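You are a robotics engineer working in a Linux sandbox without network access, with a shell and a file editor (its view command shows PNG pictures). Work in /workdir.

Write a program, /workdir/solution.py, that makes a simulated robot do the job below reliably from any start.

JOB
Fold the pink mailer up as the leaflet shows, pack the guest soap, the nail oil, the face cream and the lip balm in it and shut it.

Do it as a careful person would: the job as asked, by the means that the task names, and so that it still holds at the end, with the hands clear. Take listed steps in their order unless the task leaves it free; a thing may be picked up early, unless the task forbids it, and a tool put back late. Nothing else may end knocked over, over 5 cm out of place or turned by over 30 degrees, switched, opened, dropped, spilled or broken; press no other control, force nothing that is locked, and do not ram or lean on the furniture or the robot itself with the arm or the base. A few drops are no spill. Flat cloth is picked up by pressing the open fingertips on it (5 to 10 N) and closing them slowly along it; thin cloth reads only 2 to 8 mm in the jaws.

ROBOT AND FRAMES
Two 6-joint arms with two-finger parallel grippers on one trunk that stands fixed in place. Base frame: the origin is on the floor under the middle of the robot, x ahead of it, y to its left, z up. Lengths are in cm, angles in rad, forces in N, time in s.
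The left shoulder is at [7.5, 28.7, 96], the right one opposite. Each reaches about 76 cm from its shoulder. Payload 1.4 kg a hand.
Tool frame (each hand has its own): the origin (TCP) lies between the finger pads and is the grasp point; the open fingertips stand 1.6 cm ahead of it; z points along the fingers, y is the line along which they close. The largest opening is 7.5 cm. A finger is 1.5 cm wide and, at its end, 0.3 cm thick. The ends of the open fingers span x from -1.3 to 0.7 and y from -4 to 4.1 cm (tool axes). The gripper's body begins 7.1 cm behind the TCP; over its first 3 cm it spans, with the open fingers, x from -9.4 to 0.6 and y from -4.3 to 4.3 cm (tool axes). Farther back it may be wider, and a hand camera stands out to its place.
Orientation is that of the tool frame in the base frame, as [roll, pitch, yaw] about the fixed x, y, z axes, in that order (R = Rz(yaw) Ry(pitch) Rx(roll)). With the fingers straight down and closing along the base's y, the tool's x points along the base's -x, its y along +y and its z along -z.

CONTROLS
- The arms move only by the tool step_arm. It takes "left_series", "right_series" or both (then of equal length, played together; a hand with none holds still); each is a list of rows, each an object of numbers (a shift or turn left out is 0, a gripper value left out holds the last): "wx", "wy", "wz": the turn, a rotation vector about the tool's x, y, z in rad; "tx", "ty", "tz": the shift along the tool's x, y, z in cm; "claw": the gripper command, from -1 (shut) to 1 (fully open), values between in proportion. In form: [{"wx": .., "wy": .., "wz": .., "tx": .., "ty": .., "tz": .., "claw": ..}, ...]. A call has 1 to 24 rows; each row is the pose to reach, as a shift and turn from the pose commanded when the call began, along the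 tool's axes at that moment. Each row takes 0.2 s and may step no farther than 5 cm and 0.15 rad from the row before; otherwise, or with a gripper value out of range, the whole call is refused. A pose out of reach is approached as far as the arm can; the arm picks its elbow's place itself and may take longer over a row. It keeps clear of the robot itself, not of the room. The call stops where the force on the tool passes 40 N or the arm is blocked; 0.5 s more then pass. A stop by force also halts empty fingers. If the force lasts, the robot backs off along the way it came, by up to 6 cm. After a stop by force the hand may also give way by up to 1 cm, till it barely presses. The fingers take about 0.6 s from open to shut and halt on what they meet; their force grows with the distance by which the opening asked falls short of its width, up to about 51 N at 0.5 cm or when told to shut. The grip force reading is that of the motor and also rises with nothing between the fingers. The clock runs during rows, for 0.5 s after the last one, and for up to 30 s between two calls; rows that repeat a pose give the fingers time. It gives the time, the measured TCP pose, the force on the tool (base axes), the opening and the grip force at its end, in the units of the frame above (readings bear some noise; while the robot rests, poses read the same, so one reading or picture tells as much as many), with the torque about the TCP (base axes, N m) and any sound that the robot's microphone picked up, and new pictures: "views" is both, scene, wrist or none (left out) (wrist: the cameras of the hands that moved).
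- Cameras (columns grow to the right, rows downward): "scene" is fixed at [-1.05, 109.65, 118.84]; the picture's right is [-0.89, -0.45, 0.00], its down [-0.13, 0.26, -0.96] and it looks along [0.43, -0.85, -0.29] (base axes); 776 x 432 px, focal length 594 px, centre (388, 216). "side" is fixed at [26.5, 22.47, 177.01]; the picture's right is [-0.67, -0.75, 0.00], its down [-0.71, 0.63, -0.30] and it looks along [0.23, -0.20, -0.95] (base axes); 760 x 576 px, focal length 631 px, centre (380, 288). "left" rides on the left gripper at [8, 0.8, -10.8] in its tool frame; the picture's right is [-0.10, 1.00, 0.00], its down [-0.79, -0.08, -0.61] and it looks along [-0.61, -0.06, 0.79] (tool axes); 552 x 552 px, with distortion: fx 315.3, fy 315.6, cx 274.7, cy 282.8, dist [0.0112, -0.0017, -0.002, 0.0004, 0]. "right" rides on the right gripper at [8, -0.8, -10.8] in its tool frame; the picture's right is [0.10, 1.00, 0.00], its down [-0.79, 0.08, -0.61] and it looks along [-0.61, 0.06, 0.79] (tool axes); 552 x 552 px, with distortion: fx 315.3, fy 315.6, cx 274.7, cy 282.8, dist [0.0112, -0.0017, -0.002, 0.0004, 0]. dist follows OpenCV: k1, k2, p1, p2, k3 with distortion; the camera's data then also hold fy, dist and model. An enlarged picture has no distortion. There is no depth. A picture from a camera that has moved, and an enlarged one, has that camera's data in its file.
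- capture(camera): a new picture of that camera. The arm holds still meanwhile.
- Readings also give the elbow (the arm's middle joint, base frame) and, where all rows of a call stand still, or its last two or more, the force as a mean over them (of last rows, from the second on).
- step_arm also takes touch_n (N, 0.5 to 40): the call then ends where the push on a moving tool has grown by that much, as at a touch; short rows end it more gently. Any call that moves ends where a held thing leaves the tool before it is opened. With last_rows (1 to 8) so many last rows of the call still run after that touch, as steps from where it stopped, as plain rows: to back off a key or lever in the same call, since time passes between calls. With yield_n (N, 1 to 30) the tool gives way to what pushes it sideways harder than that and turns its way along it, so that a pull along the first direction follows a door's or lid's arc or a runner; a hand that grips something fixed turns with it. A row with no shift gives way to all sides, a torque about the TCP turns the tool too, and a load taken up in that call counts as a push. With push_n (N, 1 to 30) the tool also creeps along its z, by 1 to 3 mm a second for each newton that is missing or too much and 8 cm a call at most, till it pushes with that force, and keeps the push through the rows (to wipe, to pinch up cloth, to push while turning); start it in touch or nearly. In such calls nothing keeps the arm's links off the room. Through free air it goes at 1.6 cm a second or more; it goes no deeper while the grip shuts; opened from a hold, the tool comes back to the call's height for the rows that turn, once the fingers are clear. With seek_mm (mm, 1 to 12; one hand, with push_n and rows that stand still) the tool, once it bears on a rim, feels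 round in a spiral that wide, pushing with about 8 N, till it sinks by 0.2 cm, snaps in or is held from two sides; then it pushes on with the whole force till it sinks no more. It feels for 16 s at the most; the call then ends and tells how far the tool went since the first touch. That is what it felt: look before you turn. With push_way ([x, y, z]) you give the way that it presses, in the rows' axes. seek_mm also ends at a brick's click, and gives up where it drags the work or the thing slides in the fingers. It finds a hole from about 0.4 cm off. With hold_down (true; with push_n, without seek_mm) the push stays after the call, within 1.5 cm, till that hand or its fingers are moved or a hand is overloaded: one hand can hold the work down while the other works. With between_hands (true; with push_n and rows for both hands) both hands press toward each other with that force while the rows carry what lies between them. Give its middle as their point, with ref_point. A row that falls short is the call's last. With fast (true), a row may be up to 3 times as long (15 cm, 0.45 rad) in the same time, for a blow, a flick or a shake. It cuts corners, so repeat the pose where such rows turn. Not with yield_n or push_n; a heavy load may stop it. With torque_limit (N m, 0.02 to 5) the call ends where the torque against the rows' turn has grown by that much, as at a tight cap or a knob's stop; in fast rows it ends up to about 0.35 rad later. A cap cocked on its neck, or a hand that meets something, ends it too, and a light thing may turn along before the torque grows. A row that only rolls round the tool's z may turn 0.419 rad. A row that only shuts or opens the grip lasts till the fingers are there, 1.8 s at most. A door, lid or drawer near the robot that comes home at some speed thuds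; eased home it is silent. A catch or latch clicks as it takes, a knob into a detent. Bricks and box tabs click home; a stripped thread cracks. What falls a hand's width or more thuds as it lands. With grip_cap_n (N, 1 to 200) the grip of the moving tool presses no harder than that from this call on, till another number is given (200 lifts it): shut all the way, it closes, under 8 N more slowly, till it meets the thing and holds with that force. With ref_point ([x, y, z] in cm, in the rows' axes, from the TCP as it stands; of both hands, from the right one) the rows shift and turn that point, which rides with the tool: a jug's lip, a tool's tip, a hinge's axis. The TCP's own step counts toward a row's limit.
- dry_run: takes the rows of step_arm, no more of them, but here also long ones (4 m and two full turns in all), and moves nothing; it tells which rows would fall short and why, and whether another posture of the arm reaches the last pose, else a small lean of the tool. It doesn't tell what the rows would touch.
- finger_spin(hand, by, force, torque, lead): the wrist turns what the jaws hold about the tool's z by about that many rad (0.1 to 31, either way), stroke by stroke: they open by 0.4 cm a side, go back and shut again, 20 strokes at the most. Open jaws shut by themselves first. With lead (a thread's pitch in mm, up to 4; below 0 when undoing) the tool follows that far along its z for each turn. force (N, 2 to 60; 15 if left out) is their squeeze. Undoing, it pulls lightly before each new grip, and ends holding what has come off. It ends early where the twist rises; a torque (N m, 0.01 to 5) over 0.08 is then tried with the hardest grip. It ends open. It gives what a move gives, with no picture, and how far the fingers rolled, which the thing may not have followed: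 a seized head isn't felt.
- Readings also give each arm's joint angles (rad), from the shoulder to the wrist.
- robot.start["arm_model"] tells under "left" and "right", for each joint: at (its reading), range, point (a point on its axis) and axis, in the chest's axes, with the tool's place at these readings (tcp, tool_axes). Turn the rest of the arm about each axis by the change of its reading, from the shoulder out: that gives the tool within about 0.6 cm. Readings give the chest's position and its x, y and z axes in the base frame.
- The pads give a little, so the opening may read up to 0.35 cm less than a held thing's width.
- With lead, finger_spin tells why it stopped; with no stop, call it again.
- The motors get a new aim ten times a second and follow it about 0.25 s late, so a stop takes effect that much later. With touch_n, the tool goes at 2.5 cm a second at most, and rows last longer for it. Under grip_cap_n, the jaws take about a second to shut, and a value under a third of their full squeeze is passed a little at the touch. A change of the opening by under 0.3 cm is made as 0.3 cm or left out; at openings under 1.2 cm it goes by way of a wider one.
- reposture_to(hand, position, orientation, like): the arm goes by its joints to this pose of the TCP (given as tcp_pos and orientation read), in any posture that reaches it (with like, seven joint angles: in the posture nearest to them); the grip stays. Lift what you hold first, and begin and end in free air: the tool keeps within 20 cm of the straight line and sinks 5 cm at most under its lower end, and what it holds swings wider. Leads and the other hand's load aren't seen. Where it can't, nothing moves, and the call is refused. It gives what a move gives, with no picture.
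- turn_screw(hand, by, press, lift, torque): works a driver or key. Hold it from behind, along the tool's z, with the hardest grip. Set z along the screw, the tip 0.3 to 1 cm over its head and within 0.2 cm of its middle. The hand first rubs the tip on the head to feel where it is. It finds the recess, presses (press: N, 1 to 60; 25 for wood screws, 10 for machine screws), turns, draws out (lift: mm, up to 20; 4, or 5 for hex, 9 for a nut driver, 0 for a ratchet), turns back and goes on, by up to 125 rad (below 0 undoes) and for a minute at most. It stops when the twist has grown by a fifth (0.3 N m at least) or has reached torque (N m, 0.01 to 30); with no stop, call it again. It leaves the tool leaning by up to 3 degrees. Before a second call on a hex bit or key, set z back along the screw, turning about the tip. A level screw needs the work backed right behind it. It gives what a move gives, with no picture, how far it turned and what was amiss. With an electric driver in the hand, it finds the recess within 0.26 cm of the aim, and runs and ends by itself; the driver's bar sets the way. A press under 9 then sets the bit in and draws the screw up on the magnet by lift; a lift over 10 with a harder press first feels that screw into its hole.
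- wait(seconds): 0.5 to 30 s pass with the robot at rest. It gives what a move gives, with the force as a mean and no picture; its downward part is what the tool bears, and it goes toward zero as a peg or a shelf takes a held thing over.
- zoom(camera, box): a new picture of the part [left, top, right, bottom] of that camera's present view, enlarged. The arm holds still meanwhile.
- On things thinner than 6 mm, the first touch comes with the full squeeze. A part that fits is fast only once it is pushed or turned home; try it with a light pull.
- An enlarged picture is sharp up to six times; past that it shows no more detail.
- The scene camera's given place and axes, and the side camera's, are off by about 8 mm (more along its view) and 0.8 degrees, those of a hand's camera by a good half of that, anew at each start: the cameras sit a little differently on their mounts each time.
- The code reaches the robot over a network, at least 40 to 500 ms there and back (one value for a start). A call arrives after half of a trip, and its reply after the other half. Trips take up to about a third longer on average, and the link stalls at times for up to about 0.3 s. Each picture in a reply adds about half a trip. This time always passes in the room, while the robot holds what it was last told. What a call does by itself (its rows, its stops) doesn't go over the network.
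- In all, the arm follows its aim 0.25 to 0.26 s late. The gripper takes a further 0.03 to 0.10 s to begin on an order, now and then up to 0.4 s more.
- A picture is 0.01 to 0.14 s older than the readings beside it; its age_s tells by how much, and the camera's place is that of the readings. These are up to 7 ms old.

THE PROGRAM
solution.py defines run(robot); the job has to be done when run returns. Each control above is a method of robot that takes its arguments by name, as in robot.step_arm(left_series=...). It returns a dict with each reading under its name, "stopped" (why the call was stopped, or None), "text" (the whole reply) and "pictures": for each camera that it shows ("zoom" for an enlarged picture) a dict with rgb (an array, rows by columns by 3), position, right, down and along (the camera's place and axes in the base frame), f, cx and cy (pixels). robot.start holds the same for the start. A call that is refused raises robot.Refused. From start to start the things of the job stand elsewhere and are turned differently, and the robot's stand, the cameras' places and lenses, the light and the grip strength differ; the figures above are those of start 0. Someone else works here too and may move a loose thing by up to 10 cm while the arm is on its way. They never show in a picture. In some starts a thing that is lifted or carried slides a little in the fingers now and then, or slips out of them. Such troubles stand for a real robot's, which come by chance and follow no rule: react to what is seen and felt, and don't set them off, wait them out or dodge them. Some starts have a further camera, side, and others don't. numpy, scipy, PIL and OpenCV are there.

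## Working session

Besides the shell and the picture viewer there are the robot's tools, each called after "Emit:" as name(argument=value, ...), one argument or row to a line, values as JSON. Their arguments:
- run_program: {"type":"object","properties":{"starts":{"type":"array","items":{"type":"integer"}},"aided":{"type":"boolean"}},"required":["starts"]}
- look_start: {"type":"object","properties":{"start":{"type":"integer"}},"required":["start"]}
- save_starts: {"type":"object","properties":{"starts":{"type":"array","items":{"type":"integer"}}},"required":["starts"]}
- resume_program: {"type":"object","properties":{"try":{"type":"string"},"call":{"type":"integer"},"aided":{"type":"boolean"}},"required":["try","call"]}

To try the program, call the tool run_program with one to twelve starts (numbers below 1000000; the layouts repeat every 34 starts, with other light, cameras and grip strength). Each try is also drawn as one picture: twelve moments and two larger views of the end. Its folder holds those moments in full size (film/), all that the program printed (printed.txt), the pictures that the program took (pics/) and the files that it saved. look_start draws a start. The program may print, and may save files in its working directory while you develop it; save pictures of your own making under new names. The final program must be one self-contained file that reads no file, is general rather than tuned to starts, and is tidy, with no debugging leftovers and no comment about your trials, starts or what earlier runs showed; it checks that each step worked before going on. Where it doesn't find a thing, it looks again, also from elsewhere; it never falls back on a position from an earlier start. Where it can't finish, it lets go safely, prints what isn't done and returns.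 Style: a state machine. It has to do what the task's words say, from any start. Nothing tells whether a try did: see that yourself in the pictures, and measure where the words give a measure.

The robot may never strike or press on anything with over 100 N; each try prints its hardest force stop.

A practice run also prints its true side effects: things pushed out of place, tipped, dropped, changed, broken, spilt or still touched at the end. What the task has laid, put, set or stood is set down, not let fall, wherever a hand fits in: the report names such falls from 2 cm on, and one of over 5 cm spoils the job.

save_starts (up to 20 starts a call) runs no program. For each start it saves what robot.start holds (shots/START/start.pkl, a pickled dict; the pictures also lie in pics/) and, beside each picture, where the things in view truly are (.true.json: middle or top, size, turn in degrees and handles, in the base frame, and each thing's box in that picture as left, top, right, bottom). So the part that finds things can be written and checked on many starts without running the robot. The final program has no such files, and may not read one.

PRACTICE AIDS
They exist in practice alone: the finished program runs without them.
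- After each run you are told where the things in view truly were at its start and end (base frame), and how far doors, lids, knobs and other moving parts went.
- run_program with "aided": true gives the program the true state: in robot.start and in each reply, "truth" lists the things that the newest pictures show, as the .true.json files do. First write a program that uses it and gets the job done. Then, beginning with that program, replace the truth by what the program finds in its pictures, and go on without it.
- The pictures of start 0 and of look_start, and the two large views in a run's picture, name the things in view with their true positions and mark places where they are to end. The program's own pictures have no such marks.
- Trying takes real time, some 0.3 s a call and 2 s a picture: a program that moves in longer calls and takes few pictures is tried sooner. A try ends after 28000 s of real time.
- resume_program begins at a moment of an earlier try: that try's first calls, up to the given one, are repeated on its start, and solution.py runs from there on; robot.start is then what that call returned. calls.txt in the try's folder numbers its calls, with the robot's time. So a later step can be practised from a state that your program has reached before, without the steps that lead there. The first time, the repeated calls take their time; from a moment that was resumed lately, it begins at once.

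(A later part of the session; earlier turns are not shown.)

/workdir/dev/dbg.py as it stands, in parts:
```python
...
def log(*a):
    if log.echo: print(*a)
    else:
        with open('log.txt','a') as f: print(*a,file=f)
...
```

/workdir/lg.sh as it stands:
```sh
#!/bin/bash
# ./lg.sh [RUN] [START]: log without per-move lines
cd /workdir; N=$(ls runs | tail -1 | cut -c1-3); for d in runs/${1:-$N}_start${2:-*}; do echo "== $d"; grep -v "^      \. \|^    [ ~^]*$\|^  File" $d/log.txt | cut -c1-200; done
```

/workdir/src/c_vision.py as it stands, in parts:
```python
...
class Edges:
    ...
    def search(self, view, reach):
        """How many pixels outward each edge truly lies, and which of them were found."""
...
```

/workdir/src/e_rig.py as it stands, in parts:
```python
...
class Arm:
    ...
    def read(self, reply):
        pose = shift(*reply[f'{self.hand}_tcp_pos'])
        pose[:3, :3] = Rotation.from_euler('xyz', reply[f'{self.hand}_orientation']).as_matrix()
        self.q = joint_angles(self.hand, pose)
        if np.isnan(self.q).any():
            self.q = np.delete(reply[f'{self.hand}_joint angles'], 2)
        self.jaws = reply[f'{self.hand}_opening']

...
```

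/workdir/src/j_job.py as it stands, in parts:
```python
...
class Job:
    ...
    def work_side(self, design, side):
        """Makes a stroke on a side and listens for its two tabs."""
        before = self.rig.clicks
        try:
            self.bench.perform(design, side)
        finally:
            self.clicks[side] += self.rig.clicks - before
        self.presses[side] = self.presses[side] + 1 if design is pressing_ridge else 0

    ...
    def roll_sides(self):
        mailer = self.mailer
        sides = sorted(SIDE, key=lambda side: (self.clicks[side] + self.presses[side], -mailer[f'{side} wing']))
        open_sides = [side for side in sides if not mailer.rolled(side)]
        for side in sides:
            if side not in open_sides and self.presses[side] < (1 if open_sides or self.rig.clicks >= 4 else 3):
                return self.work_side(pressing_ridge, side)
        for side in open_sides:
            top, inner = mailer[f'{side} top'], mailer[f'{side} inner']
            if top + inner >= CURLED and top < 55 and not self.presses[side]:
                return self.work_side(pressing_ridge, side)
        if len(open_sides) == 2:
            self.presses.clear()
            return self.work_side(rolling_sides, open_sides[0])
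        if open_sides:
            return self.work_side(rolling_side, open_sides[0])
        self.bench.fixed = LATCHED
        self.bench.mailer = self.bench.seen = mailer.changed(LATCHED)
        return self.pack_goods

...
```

Emit:
run_program(
  starts=[0,1,2,3,4,15],
  aided=true,
)

```text
start 0: the program ran to its end; ended at 2374 s after 826 calls; force stops 1, the hardest at 42 N; side effects: none; picture: runs/054_start0/film.png
truly, at the start (base frame, cm): pink mailer middle [38.8, 15.2, 74.1], turned -89.0 degrees; guest soap middle [48.0, -21.3, 75.6], turned 52.0 degrees; pink mailer inside top [39.2, 15.3, 74.3], turned -89.0 degrees; nail oil middle [61.1, -20.9, 75.8], turned 52.0 degrees; face cream middle [53.5, -14.5, 75.9], turned 52.0 degrees; lip balm middle [55.7, -27.7, 75.4], turned 52.0 degrees; pink mailer right front ear middle [30.6, 3.6, 74.1], turned to -0.0 degrees (shut 90.0, open 0.0); pink mailer front wall middle [30.3, 15.1, 74.1], turned to 0.0 degrees (shut 90.0, open 0.0); pink mailer right outer wall middle [39.0, 3.0, 74.1], turned to -0.0 degrees (shut 90.0, open 0.0); pink mailer right wall top middle [39.1, -0.2, 74.1], turned to 0.0 degrees (shut 90.0, open 0.0); pink mailer right inner wall middle [39.2, -3.4, 74.1], turned to 0.0 degrees (shut 90.0, open 0.0); pink mailer left front ear middle [30.2, 26.6, 74.1], turned to -0.0 degrees (shut 90.0, open 0.0); pink mailer right back ear middle [47.4, 3.9, 74.1], turned to 0.0 degrees (shut 90.0, open 0.0); pink mailer back wall middle [47.4, 15.4, 74.1], turned to -0.0 degrees (shut 90.0, open 0.0); pink mailer left outer wall middle [38.6, 27.5, 74.1], turned to -0.0 degrees (shut 90.0, open 0.0); pink mailer left wall top middle [38.5, 30.7, 74.1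], turned to 0.0 degrees (shut 90.0, open 0.0)
truly, at the end (base frame, cm): pink mailer middle [61.7, 13.3, 74.1], turned -92.0 degrees; guest soap middle [64.5, 13.0, 75.3], turned 88.0 degrees; pink mailer inside top [62.1, 13.3, 74.3], turned -92.0 degrees; nail oil middle [60.1, 13.2, 75.5], turned 90.0 degrees; face cream middle [61.1, 19.4, 75.6], turned -144.0 degrees; lip balm middle [61.8, 7.7, 75.1], turned 83.0 degrees; gift goods board middle [54.6, -21.1, 74.3], turned 51.0 degrees
truly, parts that move: pink mailer right front ear turns from 90 (shut) to 0 (open) degrees: -0 at the start, -1.6 to 143.7 on the way, 89.5 at the end; pink mailer front wall turns from 90 (shut) to 0 (open) degrees: 0 at the start, -1.4 to 135.6 on the way, 90.6 at the end; pink mailer right outer wall turns from 90 (shut) to 0 (open) degrees: -0 at the start, -0 to 90.5 on the way, 89.5 at the end; pink mailer right wall top turns from 90 (shut) to 0 (open) degrees: 0 at the start, -0.4 to 94.8 on the way, 94.1 at the end; pink mailer right inner wall turns from 90 (shut) to 0 (open) degrees: 0 at the start, 0 to 123.1 on the way, 85.2 at the end; pink mailer left front ear turns from 90 (shut) to 0 (open) degrees: -0 at the start, -1.5 to 146.1 on the way, 89.5 at the end; pink mailer right back ear turns from 90 (shut) to 0 (open) degrees: 0 at the start, -3.6 to 142.5 on the way, 89.5 at the end; pink mailer back wall turns from 90 (shut) to 0 (open) degrees: -0 at the start, -0 to 91.3 on the way, 90.9 at the end
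Stopped at shut_lid (the hands cannot get at the mailer): the mailer is not shut.

start 1: the program ran to its end; ended at 2254 s after 836 calls; force stops 1, the hardest at 44 N; side effects: none; picture: runs/054_start1/film.png
truly, at the start (base frame, cm): pink mailer middle [41.2, 19.0, 74.1], turned -89.0 degrees; guest soap middle [44.1, -17.6, 75.6], turned -112.0 degrees; pink mailer inside top [41.6, 19.0, 74.3], turned -89.0 degrees; nail oil middle [31.7, -21.7, 75.8], turned -112.0 degrees; face cream middle [40.9, -25.7, 75.9], turned -112.0 degrees; lip balm middle [34.9, -13.6, 75.4], turned -112.0 degrees; pink mailer front wall middle [32.7, 18.9, 74.1], turned to 0.0 degrees (shut 90.0, open 0.0); pink mailer right front ear middle [32.9, 7.4, 74.1], turned to -0.0 degrees (shut 90.0, open 0.0); pink mailer right outer wall middle [41.4, 6.7, 74.1], turned to -0.0 degrees (shut 90.0, open 0.0); pink mailer right wall top middle [41.4, 3.5, 74.1], turned to 0.0 degrees (shut 90.0, open 0.0); pink mailer back wall middle [49.8, 19.1, 74.1], turned to -0.0 degrees (shut 90.0, open 0.0); pink mailer left front ear middle [32.6, 30.4, 74.1], turned to -0.0 degrees (shut 90.0, open 0.0); pink mailer left outer wall middle [41.0, 31.2, 74.1], turned to -0.0 degrees (shut 90.0, open 0.0); pink mailer right back ear middle [49.8, 7.6, 74.1], turned to 0.0 degrees (shut 90.0, open 0.0); pink mailer right inner wall middle [41.4, 0.3, 74.1], turned to 0.0 degrees (shut 90.0, open 0.0); pink mailer left wall top middle [41.0, 34.5, 74.1], turned to 0.0 degrees (shut 90.0, open 0.0)
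truly, at the end (base frame, cm): pink mailer middle [41.5, 19.0, 74.1], turned -88.0 degrees; guest soap middle [42.9, 19.1, 75.3], turned -89.0 degrees; nail oil middle [39.8, 19.0, 75.5], turned -89.0 degrees; face cream middle [40.9, -25.7, 75.9], turned -112.0 degrees; lip balm middle [34.9, -13.6, 75.4], turned -112.0 degrees; pink mailer left lid wing middle [46.8, 29.5, 85.5], turned to 0.7 degrees (shut 90.0, open 0.0); gift goods board middle [37.9, -19.7, 74.3], turned -112.0 degrees; pink mailer left wall top middle [41.2, 28.0, 79.9], turned to 94.6 degrees (shut 90.0, open 0.0); pink mailer left front ear middle [38.1, 27.9, 76.9], turned to 89.5 degrees (shut 90.0, open 0.0); pink mailer tuck flap middle [47.0, 19.2, 93.5], turned to 0.1 degrees (shut 90.0, open 0.0); pink mailer left outer wall middle [41.2, 28.4, 77.1], turned to 89.5 degrees (shut 90.0, open 0.0); pink mailer left inner wall middle [41.3, 27.7, 77.0], turned to 84.6 degrees (shut 90.0, open 0.0); pink mailer left back ear middle [44.4, 28.1, 76.9], turned to 89.5 degrees (shut 90.0, open 0.0); pink mailer lid middle [47.1, 19.2, 85.4], turned to 0.4 degrees (shut 90.0, open 0.0); pink mailer front wall middle [35.8, 18.9, 77.0], turned to 90.3 degrees (shut 90.0, open 0.0)
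truly, parts that move: pink mailer front wall turns from 90 (shut) to 0 (open) degrees: 0 at the start, -1.4 to 134.9 on the way, 90.3 at the end; pink mailer right front ear turns from 90 (shut) to 0 (open) degrees: -0 at the start, -0.8 to 145.5 on the way, 89.5 at the end; pink mailer right outer wall turns from 90 (shut) to 0 (open) degrees: -0 at the start, -0 to 90.5 on the way, 89.5 at the end; pink mailer right wall top turns from 90 (shut) to 0 (open) degrees: 0 at the start, -0.3 to 94.2 on the way, 93 at the end; pink mailer back wall turns from 90 (shut) to 0 (open) degrees: -0 at the start, -0 to 90.2 on the way, 90.1 at the end; pink mailer left front ear turns from 90 (shut) to 0 (open) degrees: -0 at the start, -0.8 to 141.3 on the way, 89.5 at the end; pink mailer left outer wall turns from 90 (shut) to 0 (open) degrees: -0 at the start, -0 to 90.5 on the way, 89.5 at the end; pink mailer right back ear turns from 90 (shut) to 0 (open) degrees: 0 at the start, -4.4 to 139.2 on the way, 89.5 at the end
Stopped at pack_goods (the face cream is out of reach): the face cream is not packed; the lip balm is not packed; the mailer is not shut.

start 2: the program ran to its end; ended at 2089 s after 648 calls; force stops 0; side effects: none; picture: runs/054_start2/film.png
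truly, at the start (base frame, cm): pink mailer middle [42.3, 26.3, 74.1], turned -96.0 degrees; guest soap middle [40.2, -17.2, 75.6], turned 58.0 degrees; pink mailer inside top [42.7, 26.3, 74.3], turned -96.0 degrees; nail oil middle [53.1, -15.4, 75.8], turned 58.0 degrees; face cream middle [44.7, -9.9, 75.9], turned 58.0 degrees; lip balm middle [48.5, -22.8, 75.4], turned 58.0 degrees; pink mailer right front ear middle [32.8, 15.8, 74.1], turned to -0.0 degrees (shut 90.0, open 0.0); pink mailer right wall top middle [40.7, 10.9, 74.1], turned to 0.0 degrees (shut 90.0, open 0.0); pink mailer right inner wall middle [40.4, 7.7, 74.1], turned to 0.0 degrees (shut 90.0, open 0.0); pink mailer right outer wall middle [41.1, 14.1, 74.1], turned to -0.0 degrees (shut 90.0, open 0.0); pink mailer front wall middle [33.9, 27.2, 74.1], turned to 0.0 degrees (shut 90.0, open 0.0); pink mailer right back ear middle [49.5, 14.0, 74.1], turned to 0.0 degrees (shut 90.0, open 0.0); pink mailer back wall middle [50.9, 25.4, 74.1], turned to -0.0 degrees (shut 90.0, open 0.0); pink mailer right lid wing middle [58.2, 14.2, 74.1], turned to 0.0 degrees (shut 90.0, open 0.0); pink mailer left front ear middle [35.2, 38.6, 74.1], turned to -0.0 degrees (shut 90.0, open 0.0); pink mailer left outer wall middle [43.6, 38.5, 74.1], turned to -0.0 degrees (shut 90.0, open 0.0)
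truly, at the end (base frame, cm): pink mailer middle [43.2, 15.4, 74.1], turned -71.0 degrees; guest soap middle [40.2, -17.2, 75.6], turned 58.0 degrees; pink mailer inside top [43.5, 15.5, 74.3], turned -71.0 degrees; nail oil middle [53.1, -15.4, 75.8], turned 58.0 degrees; face cream middle [44.7, -9.9, 75.9], turned 58.0 degrees; lip balm middle [48.5, -22.8, 75.4], turned 58.0 degrees; pink mailer left wall top middle [39.1, 27.6, 79.1], turned to 38.2 degrees (shut 90.0, open 0.0); pink mailer left lid wing middle [47.7, 27.8, 85.2], turned to 1.1 degrees (shut 90.0, open 0.0); pink mailer left inner wall middle [39.9, 25.0, 80.2], turned to 72.8 degrees (shut 90.0, open 0.0); pink mailer left outer wall middle [39.6, 25.9, 76.4], turned to 51.9 degrees (shut 90.0, open 0.0); pink mailer left front ear middle [36.9, 22.8, 77.3], turned to 89.0 degrees (shut 90.0, open 0.0); gift goods board middle [46.6, -16.3, 74.3], turned 58.0 degrees; pink mailer left back ear middle [43.9, 25.3, 77.4], turned to 85.3 degrees (shut 90.0, open 0.0); pink mailer tuck flap middle [52.9, 18.6, 92.9], turned to -0.5 degrees (shut 90.0, open 0.0); pink mailer lid middle [51.0, 18.0, 85.1], turned to -0.8 degrees (shut 90.0, open 0.0)
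truly, parts that move: pink mailer right front ear turns from 90 (shut) to 0 (open) degrees: -0 at the start, -2.3 to 145.7 on the way, 86.7 at the end; pink mailer right wall top turns from 90 (shut) to 0 (open) degrees: 0 at the start, -0.1 to 65.4 on the way, 36.8 at the end; pink mailer right inner wall turns from 90 (shut) to 0 (open) degrees: 0 at the start, -0.2 to 122.1 on the way, 69.5 at the end; pink mailer right outer wall turns from 90 (shut) to 0 (open) degrees: -0 at the start, -0.1 to 90.5 on the way, 48.6 at the end; pink mailer front wall turns from 90 (shut) to 0 (open) degrees: 0 at the start, -1.7 to 136.3 on the way, 81.5 at the end; pink mailer right back ear turns from 90 (shut) to 0 (open) degrees: 0 at the start, -3.2 to 137.8 on the way, 81.6 at the end; pink mailer back wall turns from 90 (shut) to 0 (open) degrees: -0 at the start, -0 to 85.8 on the way, 78.5 at the end; pink mailer right lid wing turns from 90 (shut) to 0 (open) degrees: 0 at the start, 0 to 0.2 on the way, 0.1 at the end
Stopped at roll_sides (it does not come right): the mailer is not folded up; the guest soap is not packed; the nail oil is not packed; the face cream is not packed; the lip balm is not packed; the mailer is not shut.

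start 3: the program ran to its end; ended at 2288 s after 716 calls; force stops 0; side effects: none; picture: runs/054_start3/film.png
truly, at the start (base frame, cm): pink mailer middle [46.2, 23.2, 74.1], turned -82.0 degrees; guest soap middle [63.4, -19.7, 75.6], turned 161.0 degrees; pink mailer inside top [46.6, 23.2, 74.3], turned -82.0 degrees; nail oil middle [58.7, -7.5, 75.8], turned 161.0 degrees; face cream middle [55.2, -16.9, 75.9], turned 161.0 degrees; lip balm middle [67.0, -10.4, 75.4], turned 161.0 degrees; pink mailer right front ear middle [39.4, 10.7, 74.1], turned to -0.0 degrees (shut 90.0, open 0.0); pink mailer front wall middle [37.7, 22.0, 74.1], turned to 0.0 degrees (shut 90.0, open 0.0); pink mailer right outer wall middle [47.8, 11.0, 74.1], turned to -0.0 degrees (shut 90.0, open 0.0); pink mailer right wall top middle [48.3, 7.8, 74.1], turned to 0.0 degrees (shut 90.0, open 0.0); pink mailer right inner wall middle [48.7, 4.7, 74.1], turned to 0.0 degrees (shut 90.0, open 0.0); pink mailer left front ear middle [36.3, 33.4, 74.1], turned to -0.0 degrees (shut 90.0, open 0.0); pink mailer right back ear middle [56.1, 12.9, 74.1], turned to 0.0 degrees (shut 90.0, open 0.0); pink mailer back wall middle [54.6, 24.3, 74.1], turned to -0.0 degrees (shut 90.0, open 0.0); pink mailer left outer wall middle [44.5, 35.3, 74.1], turned to -0.0 degrees (shut 90.0, open 0.0); pink mailer left wall top middle [44.1, 38.5, 74.1], turned to 0.0 degrees (shut 90.0, open 0.0)
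truly, at the end (base frame, cm): pink mailer middle [44.0, 12.6, 74.1], turned -82.0 degrees; guest soap middle [63.4, -19.7, 75.6], turned 161.0 degrees; pink mailer inside top [44.4, 12.7, 74.3], turned -82.0 degrees; nail oil middle [58.7, -7.5, 75.8], turned 161.0 degrees; face cream middle [55.2, -16.9, 75.9], turned 161.0 degrees; lip balm middle [67.0, -10.4, 75.4], turned 161.0 degrees; pink mailer left lid wing middle [48.7, 23.7, 85.5], turned to 1.0 degrees (shut 90.0, open 0.0); pink mailer left wall top middle [42.8, 21.6, 80.0], turned to 74.4 degrees (shut 90.0, open 0.0); pink mailer left front ear middle [39.7, 21.1, 76.9], turned to 89.5 degrees (shut 90.0, open 0.0); pink mailer left outer wall middle [42.7, 21.9, 77.1], turned to 89.7 degrees (shut 90.0, open 0.0); pink mailer left inner wall middle [42.8, 21.2, 77.3], turned to 104.6 degrees (shut 90.0, open 0.0); pink mailer tuck flap middle [50.5, 13.5, 93.4], turned to -0.2 degrees (shut 90.0, open 0.0); pink mailer left back ear middle [46.0, 22.0, 77.0], turned to 89.5 degrees (shut 90.0, open 0.0)
truly, parts that move: pink mailer right front ear turns from 90 (shut) to 0 (open) degrees: -0 at the start, -1.4 to 148.4 on the way, 89.5 at the end; pink mailer front wall turns from 90 (shut) to 0 (open) degrees: 0 at the start, -1.6 to 135 on the way, 91.3 at the end; pink mailer right outer wall turns from 90 (shut) to 0 (open) degrees: -0 at the start, -0.2 to 90.5 on the way, 89.5 at the end; pink mailer right wall top turns from 90 (shut) to 0 (open) degrees: 0 at the start, -0.2 to 94.6 on the way, 92.9 at the end; pink mailer right inner wall turns from 90 (shut) to 0 (open) degrees: 0 at the start, 0 to 122.7 on the way, 86.4 at the end; pink mailer left front ear turns from 90 (shut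) to 0 (open) degrees: -0 at the start, -1.4 to 147.4 on the way, 89.5 at the end; pink mailer right back ear turns from 90 (shut) to 0 (open) degrees: 0 at the start, -0.8 to 141.9 on the way, 89.5 at the end; pink mailer back wall turns from 90 (shut) to 0 (open) degrees: -0 at the start, -0 to 87.9 on the way, 87.6 at the end
Stopped at roll_sides (it does not come right): the mailer is not folded up; the guest soap is not packed; the nail oil is not packed; the face cream is not packed; the lip balm is not packed; the mailer is not shut.

start 4: the program ran to its end; ended at 2032 s after 626 calls; force stops 0; side effects: none; picture: runs/054_start4/film.png
truly, at the start (base frame, cm): pink mailer middle [42.2, 14.6, 74.1], turned -95.0 degrees; guest soap middle [43.9, -30.7, 75.6], turned 105.0 degrees; pink mailer inside top [42.6, 14.6, 74.3], turned -95.0 degrees; nail oil middle [51.5, -20.0, 75.8], turned 105.0 degrees; face cream middle [41.7, -22.2, 75.9], turned 105.0 degrees; lip balm middle [53.7, -28.4, 75.4], turned 105.0 degrees; pink mailer front wall middle [33.7, 15.3, 74.1], turned to 0.0 degrees (shut 90.0, open 0.0); pink mailer right front ear middle [32.9, 3.8, 74.1], turned to -0.0 degrees (shut 90.0, open 0.0); pink mailer right outer wall middle [41.3, 2.4, 74.1], turned to -0.0 degrees (shut 90.0, open 0.0); pink mailer right wall top middle [41.0, -0.9, 74.1], turned to 0.0 degrees (shut 90.0, open 0.0); pink mailer left front ear middle [34.8, 26.7, 74.1], turned to -0.0 degrees (shut 90.0, open 0.0); pink mailer right inner wall middle [40.7, -4.0, 74.1], turned to 0.0 degrees (shut 90.0, open 0.0); pink mailer back wall middle [50.8, 13.9, 74.1], turned to -0.0 degrees (shut 90.0, open 0.0); pink mailer right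 back ear middle [49.7, 2.5, 74.1], turned to 0.0 degrees (shut 90.0, open 0.0); pink mailer left outer wall middle [43.2, 26.8, 74.1], turned to -0.0 degrees (shut 90.0, open 0.0); pink mailer left wall top middle [43.5, 30.0, 74.1], turned to 0.0 degrees (shut 90.0, open 0.0)
truly, at the end (base frame, cm): pink mailer middle [39.7, 7.4, 74.1], turned -87.0 degrees; guest soap middle [43.9, -30.7, 75.6], turned 105.0 degrees; pink mailer inside top [40.1, 7.4, 74.3], turned -87.0 degrees; nail oil middle [51.5, -20.0, 75.8], turned 105.0 degrees; face cream middle [41.7, -22.2, 75.9], turned 105.0 degrees; lip balm middle [53.7, -28.4, 75.4], turned 105.0 degrees; gift goods board middle [47.7, -25.3, 74.3], turned 105.0 degrees; pink mailer left wall top middle [39.2, 20.3, 79.1], turned to 35.4 degrees (shut 90.0, open 0.0); pink mailer left inner wall middle [39.3, 17.6, 80.3], turned to 73.5 degrees (shut 90.0, open 0.0); pink mailer left lid wing middle [46.9, 18.1, 85.4], turned to 1.2 degrees (shut 90.0, open 0.0); pink mailer right wall top middle [40.3, -5.5, 79.0], turned to 47.5 degrees (shut 90.0, open 0.0); pink mailer left front ear middle [35.6, 16.4, 77.3], turned to 86.3 degrees (shut 90.0, open 0.0); pink mailer left outer wall middle [39.2, 18.5, 76.5], turned to 52.1 degrees (shut 90.0, open 0.0); pink mailer right lid wing middle [47.9, -2.6, 85.4], turned to 0.0 degrees (shut 90.0, open 0.0); pink mailer right inner wall middle [40.2, -2.7, 80.0], turned to 68.8 degrees (shut 90.0, open 0.0); pink mailer left back ear middle [43.0, 16.9, 77.3], turned to 82.2 degrees (shut 90.0, open 0.0)
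truly, parts that move: pink mailer front wall turns from 90 (shut) to 0 (open) degrees: 0 at the start, -1.2 to 132.8 on the way, 79.1 at the end; pink mailer right front ear turns from 90 (shut) to 0 (open) degrees: -0 at the start, -0 to 144.6 on the way, 85.7 at the end; pink mailer right outer wall turns from 90 (shut) to 0 (open) degrees: -0 at the start, -0.1 to 90.5 on the way, 50.7 at the end; pink mailer right wall top turns from 90 (shut) to 0 (open) degrees: 0 at the start, -0.3 to 93.6 on the way, 47.5 at the end; pink mailer left front ear turns from 90 (shut) to 0 (open) degrees: -0 at the start, -0 to 150.1 on the way, 86.3 at the end; pink mailer right inner wall turns from 90 (shut) to 0 (open) degrees: 0 at the start, 0 to 122.5 on the way, 68.8 at the end; pink mailer back wall turns from 90 (shut) to 0 (open) degrees: -0 at the start, -0 to 84.3 on the way, 79.6 at the end; pink mailer right back ear turns from 90 (shut) to 0 (open) degrees: 0 at the start, -3.9 to 141.1 on the way, 83.5 at the end
Stopped at roll_sides (the right hand has lost the card): the mailer is not folded up; the guest soap is not packed; the nail oil is not packed; the face cream is not packed; the lip balm is not packed; the mailer is not shut.

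start 15: the program ran to its end; ended at 461 s after 190 calls; force stops 0; side effects: gift is still touched; gift right side is still touched; picture: runs/054_start15/film.png
truly, at the start (base frame, cm): pink mailer middle [35.4, 8.7, 74.1], turned -89.0 degrees; guest soap middle [44.9, -35.0, 75.6], turned 157.0 degrees; pink mailer inside top [35.8, 8.7, 74.3], turned -89.0 degrees; nail oil middle [41.0, -22.5, 75.8], turned 157.0 degrees; face cream middle [36.9, -31.6, 75.9], turned 157.0 degrees; lip balm middle [49.1, -25.8, 75.4], turned 157.0 degrees; pink mailer front wall middle [26.9, 8.5, 74.1], turned to 0.0 degrees (shut 90.0, open 0.0); pink mailer right front ear middle [27.3, -3.0, 74.1], turned to -0.0 degrees (shut 90.0, open 0.0); gift goods board middle [43.0, -28.7, 74.3], turned 157.0 degrees; pink mailer right outer wall middle [35.8, -3.5, 74.1], turned to -0.0 degrees (shut 90.0, open 0.0); pink mailer right wall top middle [35.8, -6.8, 74.1], turned to 0.0 degrees (shut 90.0, open 0.0); pink mailer left front ear middle [26.7, 20.0, 74.1], turned to -0.0 degrees (shut 90.0, open 0.0); pink mailer right inner wall middle [35.9, -9.9, 74.1], turned to 0.0 degrees (shut 90.0, open 0.0); pink mailer back wall middle [44.0, 8.9, 74.1], turned to -0.0 degrees (shut 90.0, open 0.0); pink mailer left outer wall middle [35.1, 21.0, 74.1], turned to -0.0 degrees (shut 90.0, open 0.0); pink mailer right back ear middle [44.2, -2.5, 74.1], turned to 0.0 degrees (shut 90.0, open 0.0)
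truly, at the end (base frame, cm): pink mailer middle [36.8, 8.5, 74.1], turned -104.0 degrees; guest soap middle [44.9, -35.0, 75.6], turned 157.0 degrees; pink mailer inside top [37.2, 8.4, 74.3], turned -104.0 degrees; nail oil middle [41.0, -22.5, 75.8], turned 157.0 degrees; face cream middle [36.9, -31.6, 75.9], turned 157.0 degrees; lip balm middle [49.1, -25.8, 75.4], turned 157.0 degrees; pink mailer right outer wall middle [33.9, -3.3, 74.2], turned to 0.0 degrees (shut 90.0, open 0.0); pink mailer right back ear middle [40.2, -4.1, 76.8], turned to -1.2 degrees (shut 90.0, open 0.0); pink mailer right front ear middle [27.9, -1.1, 76.8], turned to -1.2 degrees (shut 90.0, open 0.0); pink mailer right wall top middle [33.1, -6.5, 74.1], turned to -0.1 degrees (shut 90.0, open 0.0); pink mailer back wall middle [42.9, 7.0, 77.0], turned to 77.3 degrees (shut 90.0, open 0.0); pink mailer front wall middle [30.7, 10.1, 76.9], turned to 76.1 degrees (shut 90.0, open 0.0); pink mailer right inner wall middle [32.3, -9.6, 74.2], turned to 0.1 degrees (shut 90.0, open 0.0); pink mailer right lid wing middle [42.2, -3.4, 85.3], turned to 0.1 degrees (shut 90.0, open 0.0); pink mailer lid middle [44.6, 6.6, 85.2], turned to 0.9 degrees (shut 90.0, open 0.0); pink mailer left front ear middle [35.2, 18.3, 77.4], turned to 88.7 degrees (shut 90.0, open 0.0)
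truly, parts that move: pink mailer front wall turns from 90 (shut) to 0 (open) degrees: 0 at the start, -2.4 to 135.3 on the way, 76.1 at the end; pink mailer right front ear turns from 90 (shut) to 0 (open) degrees: -0 at the start, -1.3 to -0 on the way, -1.2 at the end; pink mailer right outer wall turns from 90 (shut) to 0 (open) degrees: -0 at the start, -0.1 to 0.5 on the way, 0 at the end; pink mailer right wall top turns from 90 (shut) to 0 (open) degrees: 0 at the start, -0.1 to 0.5 on the way, -0.1 at the end; pink mailer left front ear turns from 90 (shut) to 0 (open) degrees: -0 at the start, -1.2 to 149.1 on the way, 88.7 at the end; pink mailer right inner wall turns from 90 (shut) to 0 (open) degrees: 0 at the start, 0 to 0.1 on the way, 0.1 at the end; pink mailer back wall turns from 90 (shut) to 0 (open) degrees: -0 at the start, -0 to 79.9 on the way, 77.3 at the end; pink mailer left outer wall turns from 90 (shut) to 0 (open) degrees: -0 at the start, -0 to 0.3 on the way, 0.2 at the end
Stopped at fold_ears (a move was cut short: out of reach): the mailer is not folded up; the guest soap is not packed; the nail oil is not packed; the face cream is not packed; the lip balm is not packed; the mailer is not shut.
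```

```bash
cd /workdir && for s in 0 1 2 3 4 15; do ./lg.sh 054 $s | wc; done; ./lg.sh 054 15
```

```text
    504    3822   24438
    217    2352   14617
    201    2134   14319
    245    2472   16709
    226    2814   17722
    106    1750    9425
== runs/054_start15
SURVEY 57 true (35.44 8.72 1.5) (35.43 8.70 1.5) est (34.27 8.47 1.1) misfit 40 views 21 / 24 spots 0 edge 21.5 board [42.55 67.8  74.  ]
-- turning_page
   plan left -0.40 [-8.1,4.1,0.4] up[-1,0,10] cam[0,10,0] hold [13.5,-3.4,0.7] up[0,-7,7] cam[0,-7,-7] call 57
     confirm 59 r (0.04 -0.02 -0.0) agree 1588>1589 sh0.94 true (0.02 -0.02 -0.3)
TROUBLE 63 the left hand has lost the card
  LOOK 69 142s n2 sh0.98 cpu5 (34.31 8.49 0.8)   
       err (-0.01 -0.08 0.1) 
-- turning_page
   plan left -0.42 [-8.1,6.9,0.7] up[-2,0,10] cam[0,10,0] hold [13.0,-0.5,0.7] up[1,-6,8] cam[1,-8,-6] call 69
     confirm 73 r (0.19 0.01 -0.0) agree 1724>1733 sh0.92 true (-0.01 -0.07 0.1)
  LOOK 91 219s n2 sh0.96 cpu4 (34.74 8.55 0.0)  front=62 back=37 
       err (-0.06 -0.05 0.1) 
-- raising_front 143 20
   plan left -0.23 [-8.3,2.8,4.2] up[-2,0,10] cam[0,10,0] hold [1.7,-13.8,0.6] up[1,-5,9] cam[2,-8,-5] call 91
     confirm 93 r (0.15 -0.06 -0.1) agree 1299>1293 sh0.95 true (-0.06 -0.05 0.1)
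  LOOK 107 268s n2 sh0.94 cpu3 (34.85 8.60 0.1)  front=81 back=37 
       err (-0.02 -0.02 -0.1) 
-- raising_back 143 20
   plan left -0.29 [18.4,10.6,6.4] up[-1,0,10] cam[0,-10,0] hold [-0.5,-19.7,0.6] up[0,-6,8] cam[-1,-8,-6] call 107
     confirm 109 r (0.04 -0.13 -0.2) agree 522>516 sh0.92 true (-0.03 0.01 0.3)
  LOOK 127 332s n2 sh0.97 cpu3 (34.67 8.58 0.7)  front=81 back=80 
       err (0.03 0.01 0.1) 
-- folding_ear left front ear 143 10
    carry to (35.54 8.21 -14.6) call 127
     confirm 130 r (-0.17 -0.08 0.2) agree 1277>1262 sh0.94 true (-0.00 0.01 0.1)
       -> (35.54 8.21 -14.6)
  LOOK 138 357s n2 sh0.74 cpu3 (35.66 8.25 -14.4)  front=80 back=77 
       err (0.01 -0.05 -0.2) rfe=3
   plan left -0.11 [-8.0,13.2,1.2] up[-3,9,4] cam[-9,-3,-1] hold [1.4,-4.1,0.7] up[-6,-1,8] cam[-8,-1,-6] call 138
     confirm 141 r (0.13 0.03 -0.0) agree 1734>1731 sh0.91 true (0.01 -0.05 -0.2)
  LOOK 152 406s n2 sh0.91 cpu4 (35.64 8.30 -14.4)  front=77 back=77 lfe=89 
       err (-0.03 0.00 0.0) 
-- folding_ear left back ear 143 10
   plan left -0.64 [8.0,13.2,1.6] up[-4,8,5] cam[-9,-4,-2] hold [1.3,-7.7,0.7] up[-6,0,8] cam[-8,1,-6] call 152
     confirm 155 r (0.12 -0.05 -0.0) agree 1956>1964 sh0.83 true (-0.03 -0.00 -0.0)
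   [call 156 ] right hand out of reach, approached as far as the arm can: row 9 (row 9: the arm would meet the robot's body; short by 1.8 cm and 0.052 rad)
TROUBLE 156 a move was cut short: out of reach
   [call 157 ] right hand out of reach, approached as far as the arm can: row 5 (row 5: the arm would meet the robot's body; short by 1.8 cm and 0.017 rad)
   [call 158 ] right hand out of reach, approached as far as the arm can: row 1 (row 1: the arm would meet the robot's body; short by 3.5 cm and 0.07 rad)
  LOOK 158 422s n0 sh0.81 cpu0 (35.64 8.30 -14.4)  front=77 back=77 lfe=89 
       err None 
   [call 159 ] right hand out of reach, approached as far as the arm can: row 5 (row 5: the arm would meet the robot's body; short by 1.9 cm and 0.017 rad)
   [call 160 ] right hand out of reach, approached as far as the arm can: row 1 (row 1: the arm would meet the robot's body; short by 3.3 cm and 0.105 rad)
  LOOK 160 424s n0 sh0.81 cpu0 (35.64 8.30 -14.4)  front=77 back=77 lfe=89 
       err None 
   [call 161 ] right hand out of reach, approached as far as the arm can: row 5 (row 5: the arm would meet the robot's body; short by 1.8 cm and 0.017 rad)
   [call 162 ] right hand out of reach, approached as far as the arm can: row 1 (row 1: the arm would meet the robot's body; short by 3.5 cm and 0.052 rad)
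  LOOK 162 427s n0 sh0.81 cpu0 (35.64 8.30 -14.4)  front=77 back=77 lfe=89 
       err None 
   [call 163 ] right hand out of reach, approached as far as the arm can: row 5 (row 5: the arm would meet the robot's body; short by 1.9 cm and 0.017 rad)
   [call 164 ] right hand out of reach, approached as far as the arm can: row 1 (row 1: the arm would meet the robot's body; short by 3.2 cm and 0.105 rad)
  LOOK 164 429s n0 sh0.81 cpu0 (35.64 8.30 -14.4)  front=77 back=77 lfe=89 
       err None 
   [call 165 ] right hand out of reach, approached as far as the arm can: row 5 (row 5: the arm would meet the robot's body; short by 1.9 cm and 0.017 rad)
   [call 166 ] right hand out of reach, approached as far as the arm can: row 1 (row 1: the arm would meet the robot's body; short by 3.6 cm and 0.087 rad)
  LOOK 166 432s n0 sh0.81 cpu0 (35.64 8.30 -14.4)  front=77 back=77 lfe=89 
       err None 
   [call 167 ] right hand out of reach, approached as far as the arm can: row 5 (row 5: the arm would meet the robot's body; short by 1.8 cm and 0.017 rad)
   [call 168 ] right hand out of reach, approached as far as the arm can: row 1 (row 1: the arm would meet the robot's body; short by 3.6 cm and 0.105 rad)
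  LOOK 168 434s n0 sh0.81 cpu0 (35.64 8.30 -14.4)  front=77 back=77 lfe=89 
       err None 
   [call 169 ] right hand out of reach, approached as far as the arm can: row 5 (row 5: the arm would meet the robot's body; short by 1.9 cm and 0.017 rad)
   [call 170 ] right hand out of reach, approached as far as the arm can: row 1 (row 1: the arm would meet the robot's body; short by 2.1 cm and 0.105 rad)
  LOOK 170 436s n0 sh0.81 cpu0 (35.64 8.30 -14.4)  front=77 back=77 lfe=89 
       err None 
   [call 171 ] right hand out of reach, approached as far as the arm can: row 5 (row 5: the arm would meet the robot's body; short by 1.8 cm and 0.017 rad)
   [call 172 ] right hand out of reach, approached as far as the arm can: row 1 (row 1: the arm would meet the robot's body; short by 3.6 cm and 0.017 rad)
  LOOK 172 439s n0 sh0.81 cpu0 (35.64 8.30 -14.4)  front=77 back=77 lfe=89 
       err None 
   [call 173 ] right hand out of reach, approached as far as the arm can: row 5 (row 5: the arm would meet the robot's body; short by 1.9 cm and 0.017 rad)
   [call 174 ] right hand out of reach, approached as far as the arm can: row 1 (row 1: the arm would meet the robot's body; short by 3.6 cm and 0.087 rad)
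  LOOK 174 441s n0 sh0.81 cpu0 (35.64 8.30 -14.4)  front=77 back=77 lfe=89 
       err None 
   [call 175 ] right hand out of reach, approached as far as the arm can: row 5 (row 5: the arm would meet the robot's body; short by 1.8 cm and 0.017 rad)
   [call 176 ] right hand out of reach, approached as far as the arm can: row 1 (row 1: the arm would meet the robot's body; short by 3.5 cm and 0.087 rad)
  LOOK 176 444s n0 sh0.81 cpu0 (35.64 8.30 -14.4)  front=77 back=77 lfe=89 
       err None 
   [call 177 ] right hand out of reach, approached as far as the arm can: row 5 (row 5: the arm would meet the robot's body; short by 1.8 cm and 0.017 rad)
   [call 178 ] right hand out of reach, approached as far as the arm can: row 1 (row 1: the arm would meet the robot's body; short by 3.7 cm and 0.0 rad)
  LOOK 178 446s n0 sh0.81 cpu0 (35.64 8.30 -14.4)  front=77 back=77 lfe=89 
       err None 
   [call 179 ] right hand out of reach, approached as far as the arm can: row 5 (row 5: the arm would meet the robot's body; short by 1.8 cm and 0.017 rad)
   [call 180 ] right hand out of reach, approached as far as the arm can: row 1 (row 1: the arm would meet the robot's body; short by 2.1 cm and 0.122 rad)
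  LOOK 180 448s n0 sh0.81 cpu0 (35.64 8.30 -14.4)  front=77 back=77 lfe=89 
       err None 
   [call 181 ] right hand out of reach, approached as far as the arm can: row 5 (row 5: the arm would meet the robot's body; short by 1.8 cm and 0.017 rad)
   [call 182 ] right hand out of reach, approached as far as the arm can: row 1 (row 1: the arm would meet the robot's body; short by 3.7 cm and 0.0 rad)
  LOOK 182 451s n0 sh0.81 cpu0 (35.64 8.30 -14.4)  front=77 back=77 lfe=89 
       err None 
   [call 183 ] right hand out of reach, approached as far as the arm can: row 5 (row 5: the arm would meet the robot's body; short by 1.8 cm and 0.017 rad)
   [call 184 ] right hand out of reach, approached as far as the arm can: row 1 (row 1: the arm would meet the robot's body; short by 3.1 cm and 0.105 rad)
  LOOK 184 453s n0 sh0.81 cpu0 (35.64 8.30 -14.4)  front=77 back=77 lfe=89 
       err None 
   [call 185 ] right hand out of reach, approached as far as the arm can: row 5 (row 5: the arm would meet the robot's body; short by 1.9 cm and 0.017 rad)
   [call 186 ] right hand out of reach, approached as far as the arm can: row 1 (row 1: the arm would meet the robot's body; short by 3.1 cm and 0.105 rad)
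  LOOK 186 456s n0 sh0.81 cpu0 (35.64 8.30 -14.4)  front=77 back=77 lfe=89 
       err None 
   [call 187 ] right hand out of reach, approached as far as the arm can: row 5 (row 5: the arm would meet the robot's body; short by 1.9 cm and 0.017 rad)
   [call 188 ] right hand out of reach, approached as far as the arm can: row 1 (row 1: the arm would meet the robot's body; short by 3.7 cm and 0.017 rad)
  LOOK 188 458s n0 sh0.81 cpu0 (35.64 8.30 -14.4)  front=77 back=77 lfe=89 
       err None 
   [call 189 ] right hand out of reach, approached as far as the arm can: row 5 (row 5: the arm would meet the robot's body; short by 1.8 cm and 0.017 rad)
   [call 190 ] right hand out of reach, approached as far as the arm can: row 1 (row 1: the arm would meet the robot's body; short by 3.4 cm and 0.035 rad)
TROUBLE 190 a move was cut short: out of reach
END 190 460.6 clicks 0 cpu 45 {'left': array([0.24, 0.58, 0.49, 0.49, 0.5 , 0.42]), 'right': array([0.31, 0.84, 0.47, 0.62, 0.41, 0.43])}
```

```bash
cd /workdir && cat > dev/sum.py <<'E'
"""python dev/sum.py RUN START [from_call [to_call]]: one line per stroke"""
import sys,re,glob
run,start=sys.argv[1:3]; lo=int(sys.argv[3]) if len(sys.argv)>3 else 0; hi=int(sys.argv[4]) if len(sys.argv)>4 else 9999
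for d in sorted(glob.glob(f'/workdir/runs/{run}_start{start}')) if run[0]!='/' else [run]:
    print('==',d.split('/')[-1]); cur=''; old={}; last=None; rep=0; oldp=None; out=[]
    L=open(d+'/log.txt').read().split('\n'); n=0
    for i,l in enumerate(L):
        if l.startswith('SURVEY'): out.append((0,l[:160]))
        elif l.startswith('-- '): cur+=re.sub(r' \d+','',l[3:]).replace('left','l').replace('right','r').replace('folding_','').replace('pressing_','').replace('raising_','').replace('rolling_side','roll')+' '
        elif l.startswith('   plan'): w=l.split(); cur+=f'[{w[1][0]}{w[2]} @{w[-1]}] '
        elif l.startswith('    carry') or l.startswith('    drag'): cur+=l.split()[0]+('' if 'False' not in ''.join(L[i+1:i+2]) else '!')+' '
        elif l.startswith('TROUBLE'): cur+='T:'+' '.join(l.split()[1:]).replace('the ','').replace(' hand has','')+'; '
        elif 'heard' in l: cur+='<'+l.split('heard:')[-1].strip()+'> '
        elif l.startswith('   [call'): cur+='{'+l[9:75].replace('approached as far as the arm can','')+'} '
        elif l.startswith('  LOOK'):
            w=l.split(); n=int(w[1]); A={k:int(v) for k,v in re.findall(r'(\w+)=(-?\d+)',l)}; p=re.search(r'\((.*?)\)',l).group(1); P=[float(x) for x in p.split()]
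            E={k:int(v) for k,v in re.findall(r'(\w+)=(-?\d+)',L[i+1])}; ep=re.search(r'\((.*?)\)',L[i+1])
            ch=' '.join(f'{k}={A.get(k,0)}' for k in {**old,**A} if abs(A.get(k,0)-old.get(k,0))>2 and (k in A or len(A)>2)); old=A
            er=' '.join(f'{k}{v:+}' for k,v in E.items() if abs(v)>4)
            if ep and max(abs(float(x))/s for x,s in zip(ep.group(1).split(),(.3,.3,1.5)))>1: er+=' '+ep.group(0)
            mv=f'({P[0]:.0f} {P[1]:.0f} {P[2]:.0f}) ' if oldp is None or max(abs(a-b)/s for a,b,s in zip(P,oldp,(1,1,4)))>1 else ''; oldp=P
            out.append((n,f'{cur}> {n} {w[3]*(w[3]!="n2")} {mv}{ch}'+(f' ERR {er}' if er else ''))); cur=''
        elif l.startswith(('  LOCATE','  TAKE','  PACKED','  RELAY')): cur+=l.split()[0].lower()+' '
        elif l.startswith('END') or 'Error' in l: out.append((9000,cur+l[:50]))
    for n,o in out:
        if not lo<=n<=hi: continue
        key=re.sub(r'[-\d.]+','',o)
        if key==last and rep>=1: rep+=1; continue
        if rep>1: print(f'   (x{rep-1} more)')
        rep=int(key==last); last=key; print(o[:230])
E
python dev/sum.py 054 0; python dev/sum.py 054 1
```

```text
== 054_start0
SURVEY 56 true (38.82 15.24 1.3) (38.80 15.23 1.2) est (39.00 15.24 1.2) misfit 74 views 20 / 23 spots 0 edge 26.2 board [50.41 79.94 74.  ]
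turning_page [l-0.46 @56] T:63 left lost card; > 68  (39 15 1) 
turning_page [l-0.34 @68] T:74 left lost card; > 79  
turning_page [l-0.53 @79] > 99  front=63 back=35
front [l-0.20 @99] > 116  front=80
back [l-0.41 @116] > 135  back=80
ear l front ear [l-0.42 @135] {140 ] left hand out of reach, : ro} T:140 a move was cut short: out of reach; > 147  front=77
ear l front ear [l-0.17 @147] > 161  lfe=87
ear l back ear carry > 173  (41 15 19) 
[l-0.65 @173] > 187  back=74 lbe=84
ear r front ear [r-0.14 @187] > 200  rfe=83
ear r back ear carry > 211  (35 19 17) rfe=86
[r-0.73 @211] > 226  back=71 rbe=85
tilting l carry > 237  (42 18 7) 
[l-0.00 @237] > 250  lo=30
tilting r [r-0.07 @250] > 262  ro=28
rolls l [l-1.35 @262] T:277 left lost card; > 285  (43 14 12) front=82 back=78 lo=44 ro=23 lt=11 li=4
rolls l [l-1.36 @285] > 322  (43 17 11) lo=50 lt=52 li=55 ro=52 rt=31 ri=69 ERR lt+14 li-13 rt-21 ri+24
ridge r [r-0.42 @322] > 336  lt=37 li=69 ro=55 ri=65 ERR rt-21 ri+20
ridge l [l-0.45 @336] > 351  ro=52 ERR rt-19 ri+22
rolls r carry > 362  (44 4 14) ri=63 ERR rt-19 ri+18
[r-2.63 @362] <click, click> T:376 left lost card; > 382  front=89 back=89 lt=41 ro=89 rt=59 ri=116 ERR rt-21
ridge r carry > 393  (34 9 17)  ERR rfe-5 rt-23 ri+18
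[r-0.05 @393] > 408  ri=115 ERR rfe-5 rbe-6 rt-36 ri+30
ridge l carry > 419  (34 8 -9)  ERR rfe-5 rbe-6 rt-37 ri+32
[l-0.32 @419] > 434  lt=54 rt=55 ERR rfe-5 rt-39
roll l [l-1.18 @434] <click, click> > 450  lo=90 li=113 ri=121 ERR lt-24 li+13 rt-40
ridge l [l-0.05 @450] > 465  lt=46 li=122 rt=51 ERR lt-48 rfe-5 rt-44 ri+36
roll l [l-1.22 @465] > 481  li=126 ERR lt-46 li+39 rt-44
ridge l [l-0.06 @481] > 496  ri=124 ERR lt-48 li+43 rt-46
pack guest soap locate take packed pack nail oil locate take packed pack face cream locate take packed pack lip balm locate take packed tuck carry > 636  (39 19 11) 
[r-0.55 @636] > 652  tuck=59
wing l [l-0.81 @652] > 673  lw=88
wing r carry > 684  (35 6 14) 
[r-0.66 @684] > 705  rw=90
shutting [l-0.58 @705] > 717  (36 7 16) tuck=45 lw=105 rw=112 lid=55 ERR lw+16 rw+22
shutting [l-0.00 @717] T:723 left lost card; > 728  (40 8 14) tuck=54 ERR tuck-7 lw+15 rw+21
shutting [l-0.00 @728] T:734 left lost card; > 739  (45 9 20)  ERR tuck-6 lw+13 rw+21
shutting [l-0.00 @739] T:745 left lost card; > 750  (49 11 16) lid=52 ERR lw+11 rw+20
shutting [l-0.00 @750] T:756 left lost card; > 761  (54 13 12) lid=48 lw=94 ERR tuck-6 lw+6 rw+21
shutting [l-0.02 @761] T:767 left lost card; > 772  (58 13 5) lid=53 tuck=58 lw=90 ERR rw+21
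shutting [l-0.01 @772] T:779 left lost card; > 784  (62 13 -2) lw=108 ERR lw+20 rw+21
shutting carry! drag! carry! drag! carry! drag! carry! drag! carry! drag! T:784 hands cannot get at mailer; > 788   ERR lw+21 rw+22
shutting carry! drag! carry! drag! carry! drag! carry! drag! carry! drag! T:788 hands cannot get at mailer; > 792   ERR lw+22 rw+22
shutting carry! drag! carry! drag! carry! drag! carry! drag! carry! drag! T:792 hands cannot get at mailer; > 796  tuck=56 ERR lw+22 rw+22
shutting carry! drag! carry! drag! carry! drag! carry! drag! carry! drag! T:796 hands cannot get at mailer; > 800   ERR tuck-5 lw+22 rw+21
shutting carry! drag! carry! drag! carry! drag! carry! drag! carry! drag! T:800 hands cannot get at mailer; > 804  lid=51 ERR lw+23 rw+21
shutting carry! drag! carry! drag! carry! drag! carry! drag! carry! drag! T:804 hands cannot get at mailer; > 808  lid=54 ERR tuck-5 lw+23 rw+21
shutting carry! drag! carry! drag! carry! drag! carry! drag! carry! drag! T:808 hands cannot get at mailer; > 812   ERR tuck-5 lw+25 rw+21
shutting carry! drag! carry! drag! carry! drag! carry! drag! carry! drag! T:812 hands cannot get at mailer; > 816   ERR tuck-5 lw+26 rw+21
   (x2 more)
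shutting carry! drag! carry! drag! carry! drag! carry! drag! carry! drag! T:824 hands cannot get at mailer; END 826 2373.7 clicks 4 cpu 412 {'left': array([0.
== 054_start1
SURVEY 69 true (41.18 19.00 0.7) (41.19 18.99 0.7) est (42.09 18.59 0.4) misfit 33 views 20 / 23 spots 0 edge 25.2 board [53.9  78.18 74.  ]
T:13 left hand cannot look there; turning_page [l-0.84 @69] T:76 left lost card; > 81  (42 19 -1) 
turning_page [l-0.45 @81] > 101  front=62 back=36
front [l-0.21 @101] > 117  front=82
back carry > 128  (38 19 17) 
[l-0.22 @128] > 149  back=80
ear l front ear carry > 160  (38 19 11) 
[l-0.76 @160] {166 ] left hand out of reach, : ro} T:166 a move was cut short: out of reach; > 173  
ear l front ear [l-0.69 @173] > 187  front=76 lfe=84
ear l back ear carry > 198  (48 8 28) 
[l-0.57 @198] > 211  back=72 lbe=81
ear r front ear carry > 222  (42 15 22) 
[r-0.34 @222] > 236  rfe=88
ear r back ear carry > 247  (42 18 5) 
[r-0.52 @247] > 261  rbe=83
tilting l [l-0.00 @261] > 273  lo=29
tilting r [l-0.17 @273] > 285  ro=29
rolls l [l-1.36 @285] > 326  front=84 back=81 lfe=81 lo=51 rfe=81 ro=7 lt=34 li=59 ERR lt+11 li-10
ridge l [l-0.36 @326] > 341  front=81 back=78 lt=30 li=70
rolls r [r-3.30 @341] <click, click> T:363 left lost card; > 369  front=90 back=88 ro=91 rt=68 ri=108 ERR rfe-9 rbe-8 rt-11 ri+8
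ridge r [r-0.06 @369] > 384  rt=55 ri=117 ERR rfe-9 rbe-7 rt-38 ri+31
ridge l [l-0.41 @384] > 400  lt=53 rt=52 ERR rt-41
roll l [l-1.23 @400] <click, click> > 416  lo=89 lt=59 li=113 ERR lt-21 rfe-9 rbe-7 rt-43 ri+35
ridge l [l-0.18 @416] > 431  lt=86 li=87 rt=46 ri=126 ERR lfe-5 lt-9 rfe-10 rt-47
pack guest soap locate take packed pack nail oil locate take packed pack face cream locate T:572 face cream is out of reach; > 576  
pack face cream locate relay take T:583 face cream has been moved; > 587  
pack face cream locate T:592 face cream is out of reach; > 596  
pack face cream locate T:601 face cream is out of reach; > 605  
   (x3 more)
pack face cream locate relay take T:703 face cream has been moved; > 711 n4 
pack face cream locate T:755 face cream is out of reach; > 759  
pack face cream locate T:764 face cream is out of reach; > 768  
pack face cream locate T:773 face cream is out of reach; > 777  lw=3
pack face cream locate T:782 face cream is out of reach; > 786  
pack face cream locate T:791 face cream is out of reach; > 795  
   (x2 more)
pack face cream locate T:835 face cream is out of reach; END 836 2253.9 clicks 4 cpu 260 {'left': array([0.
```

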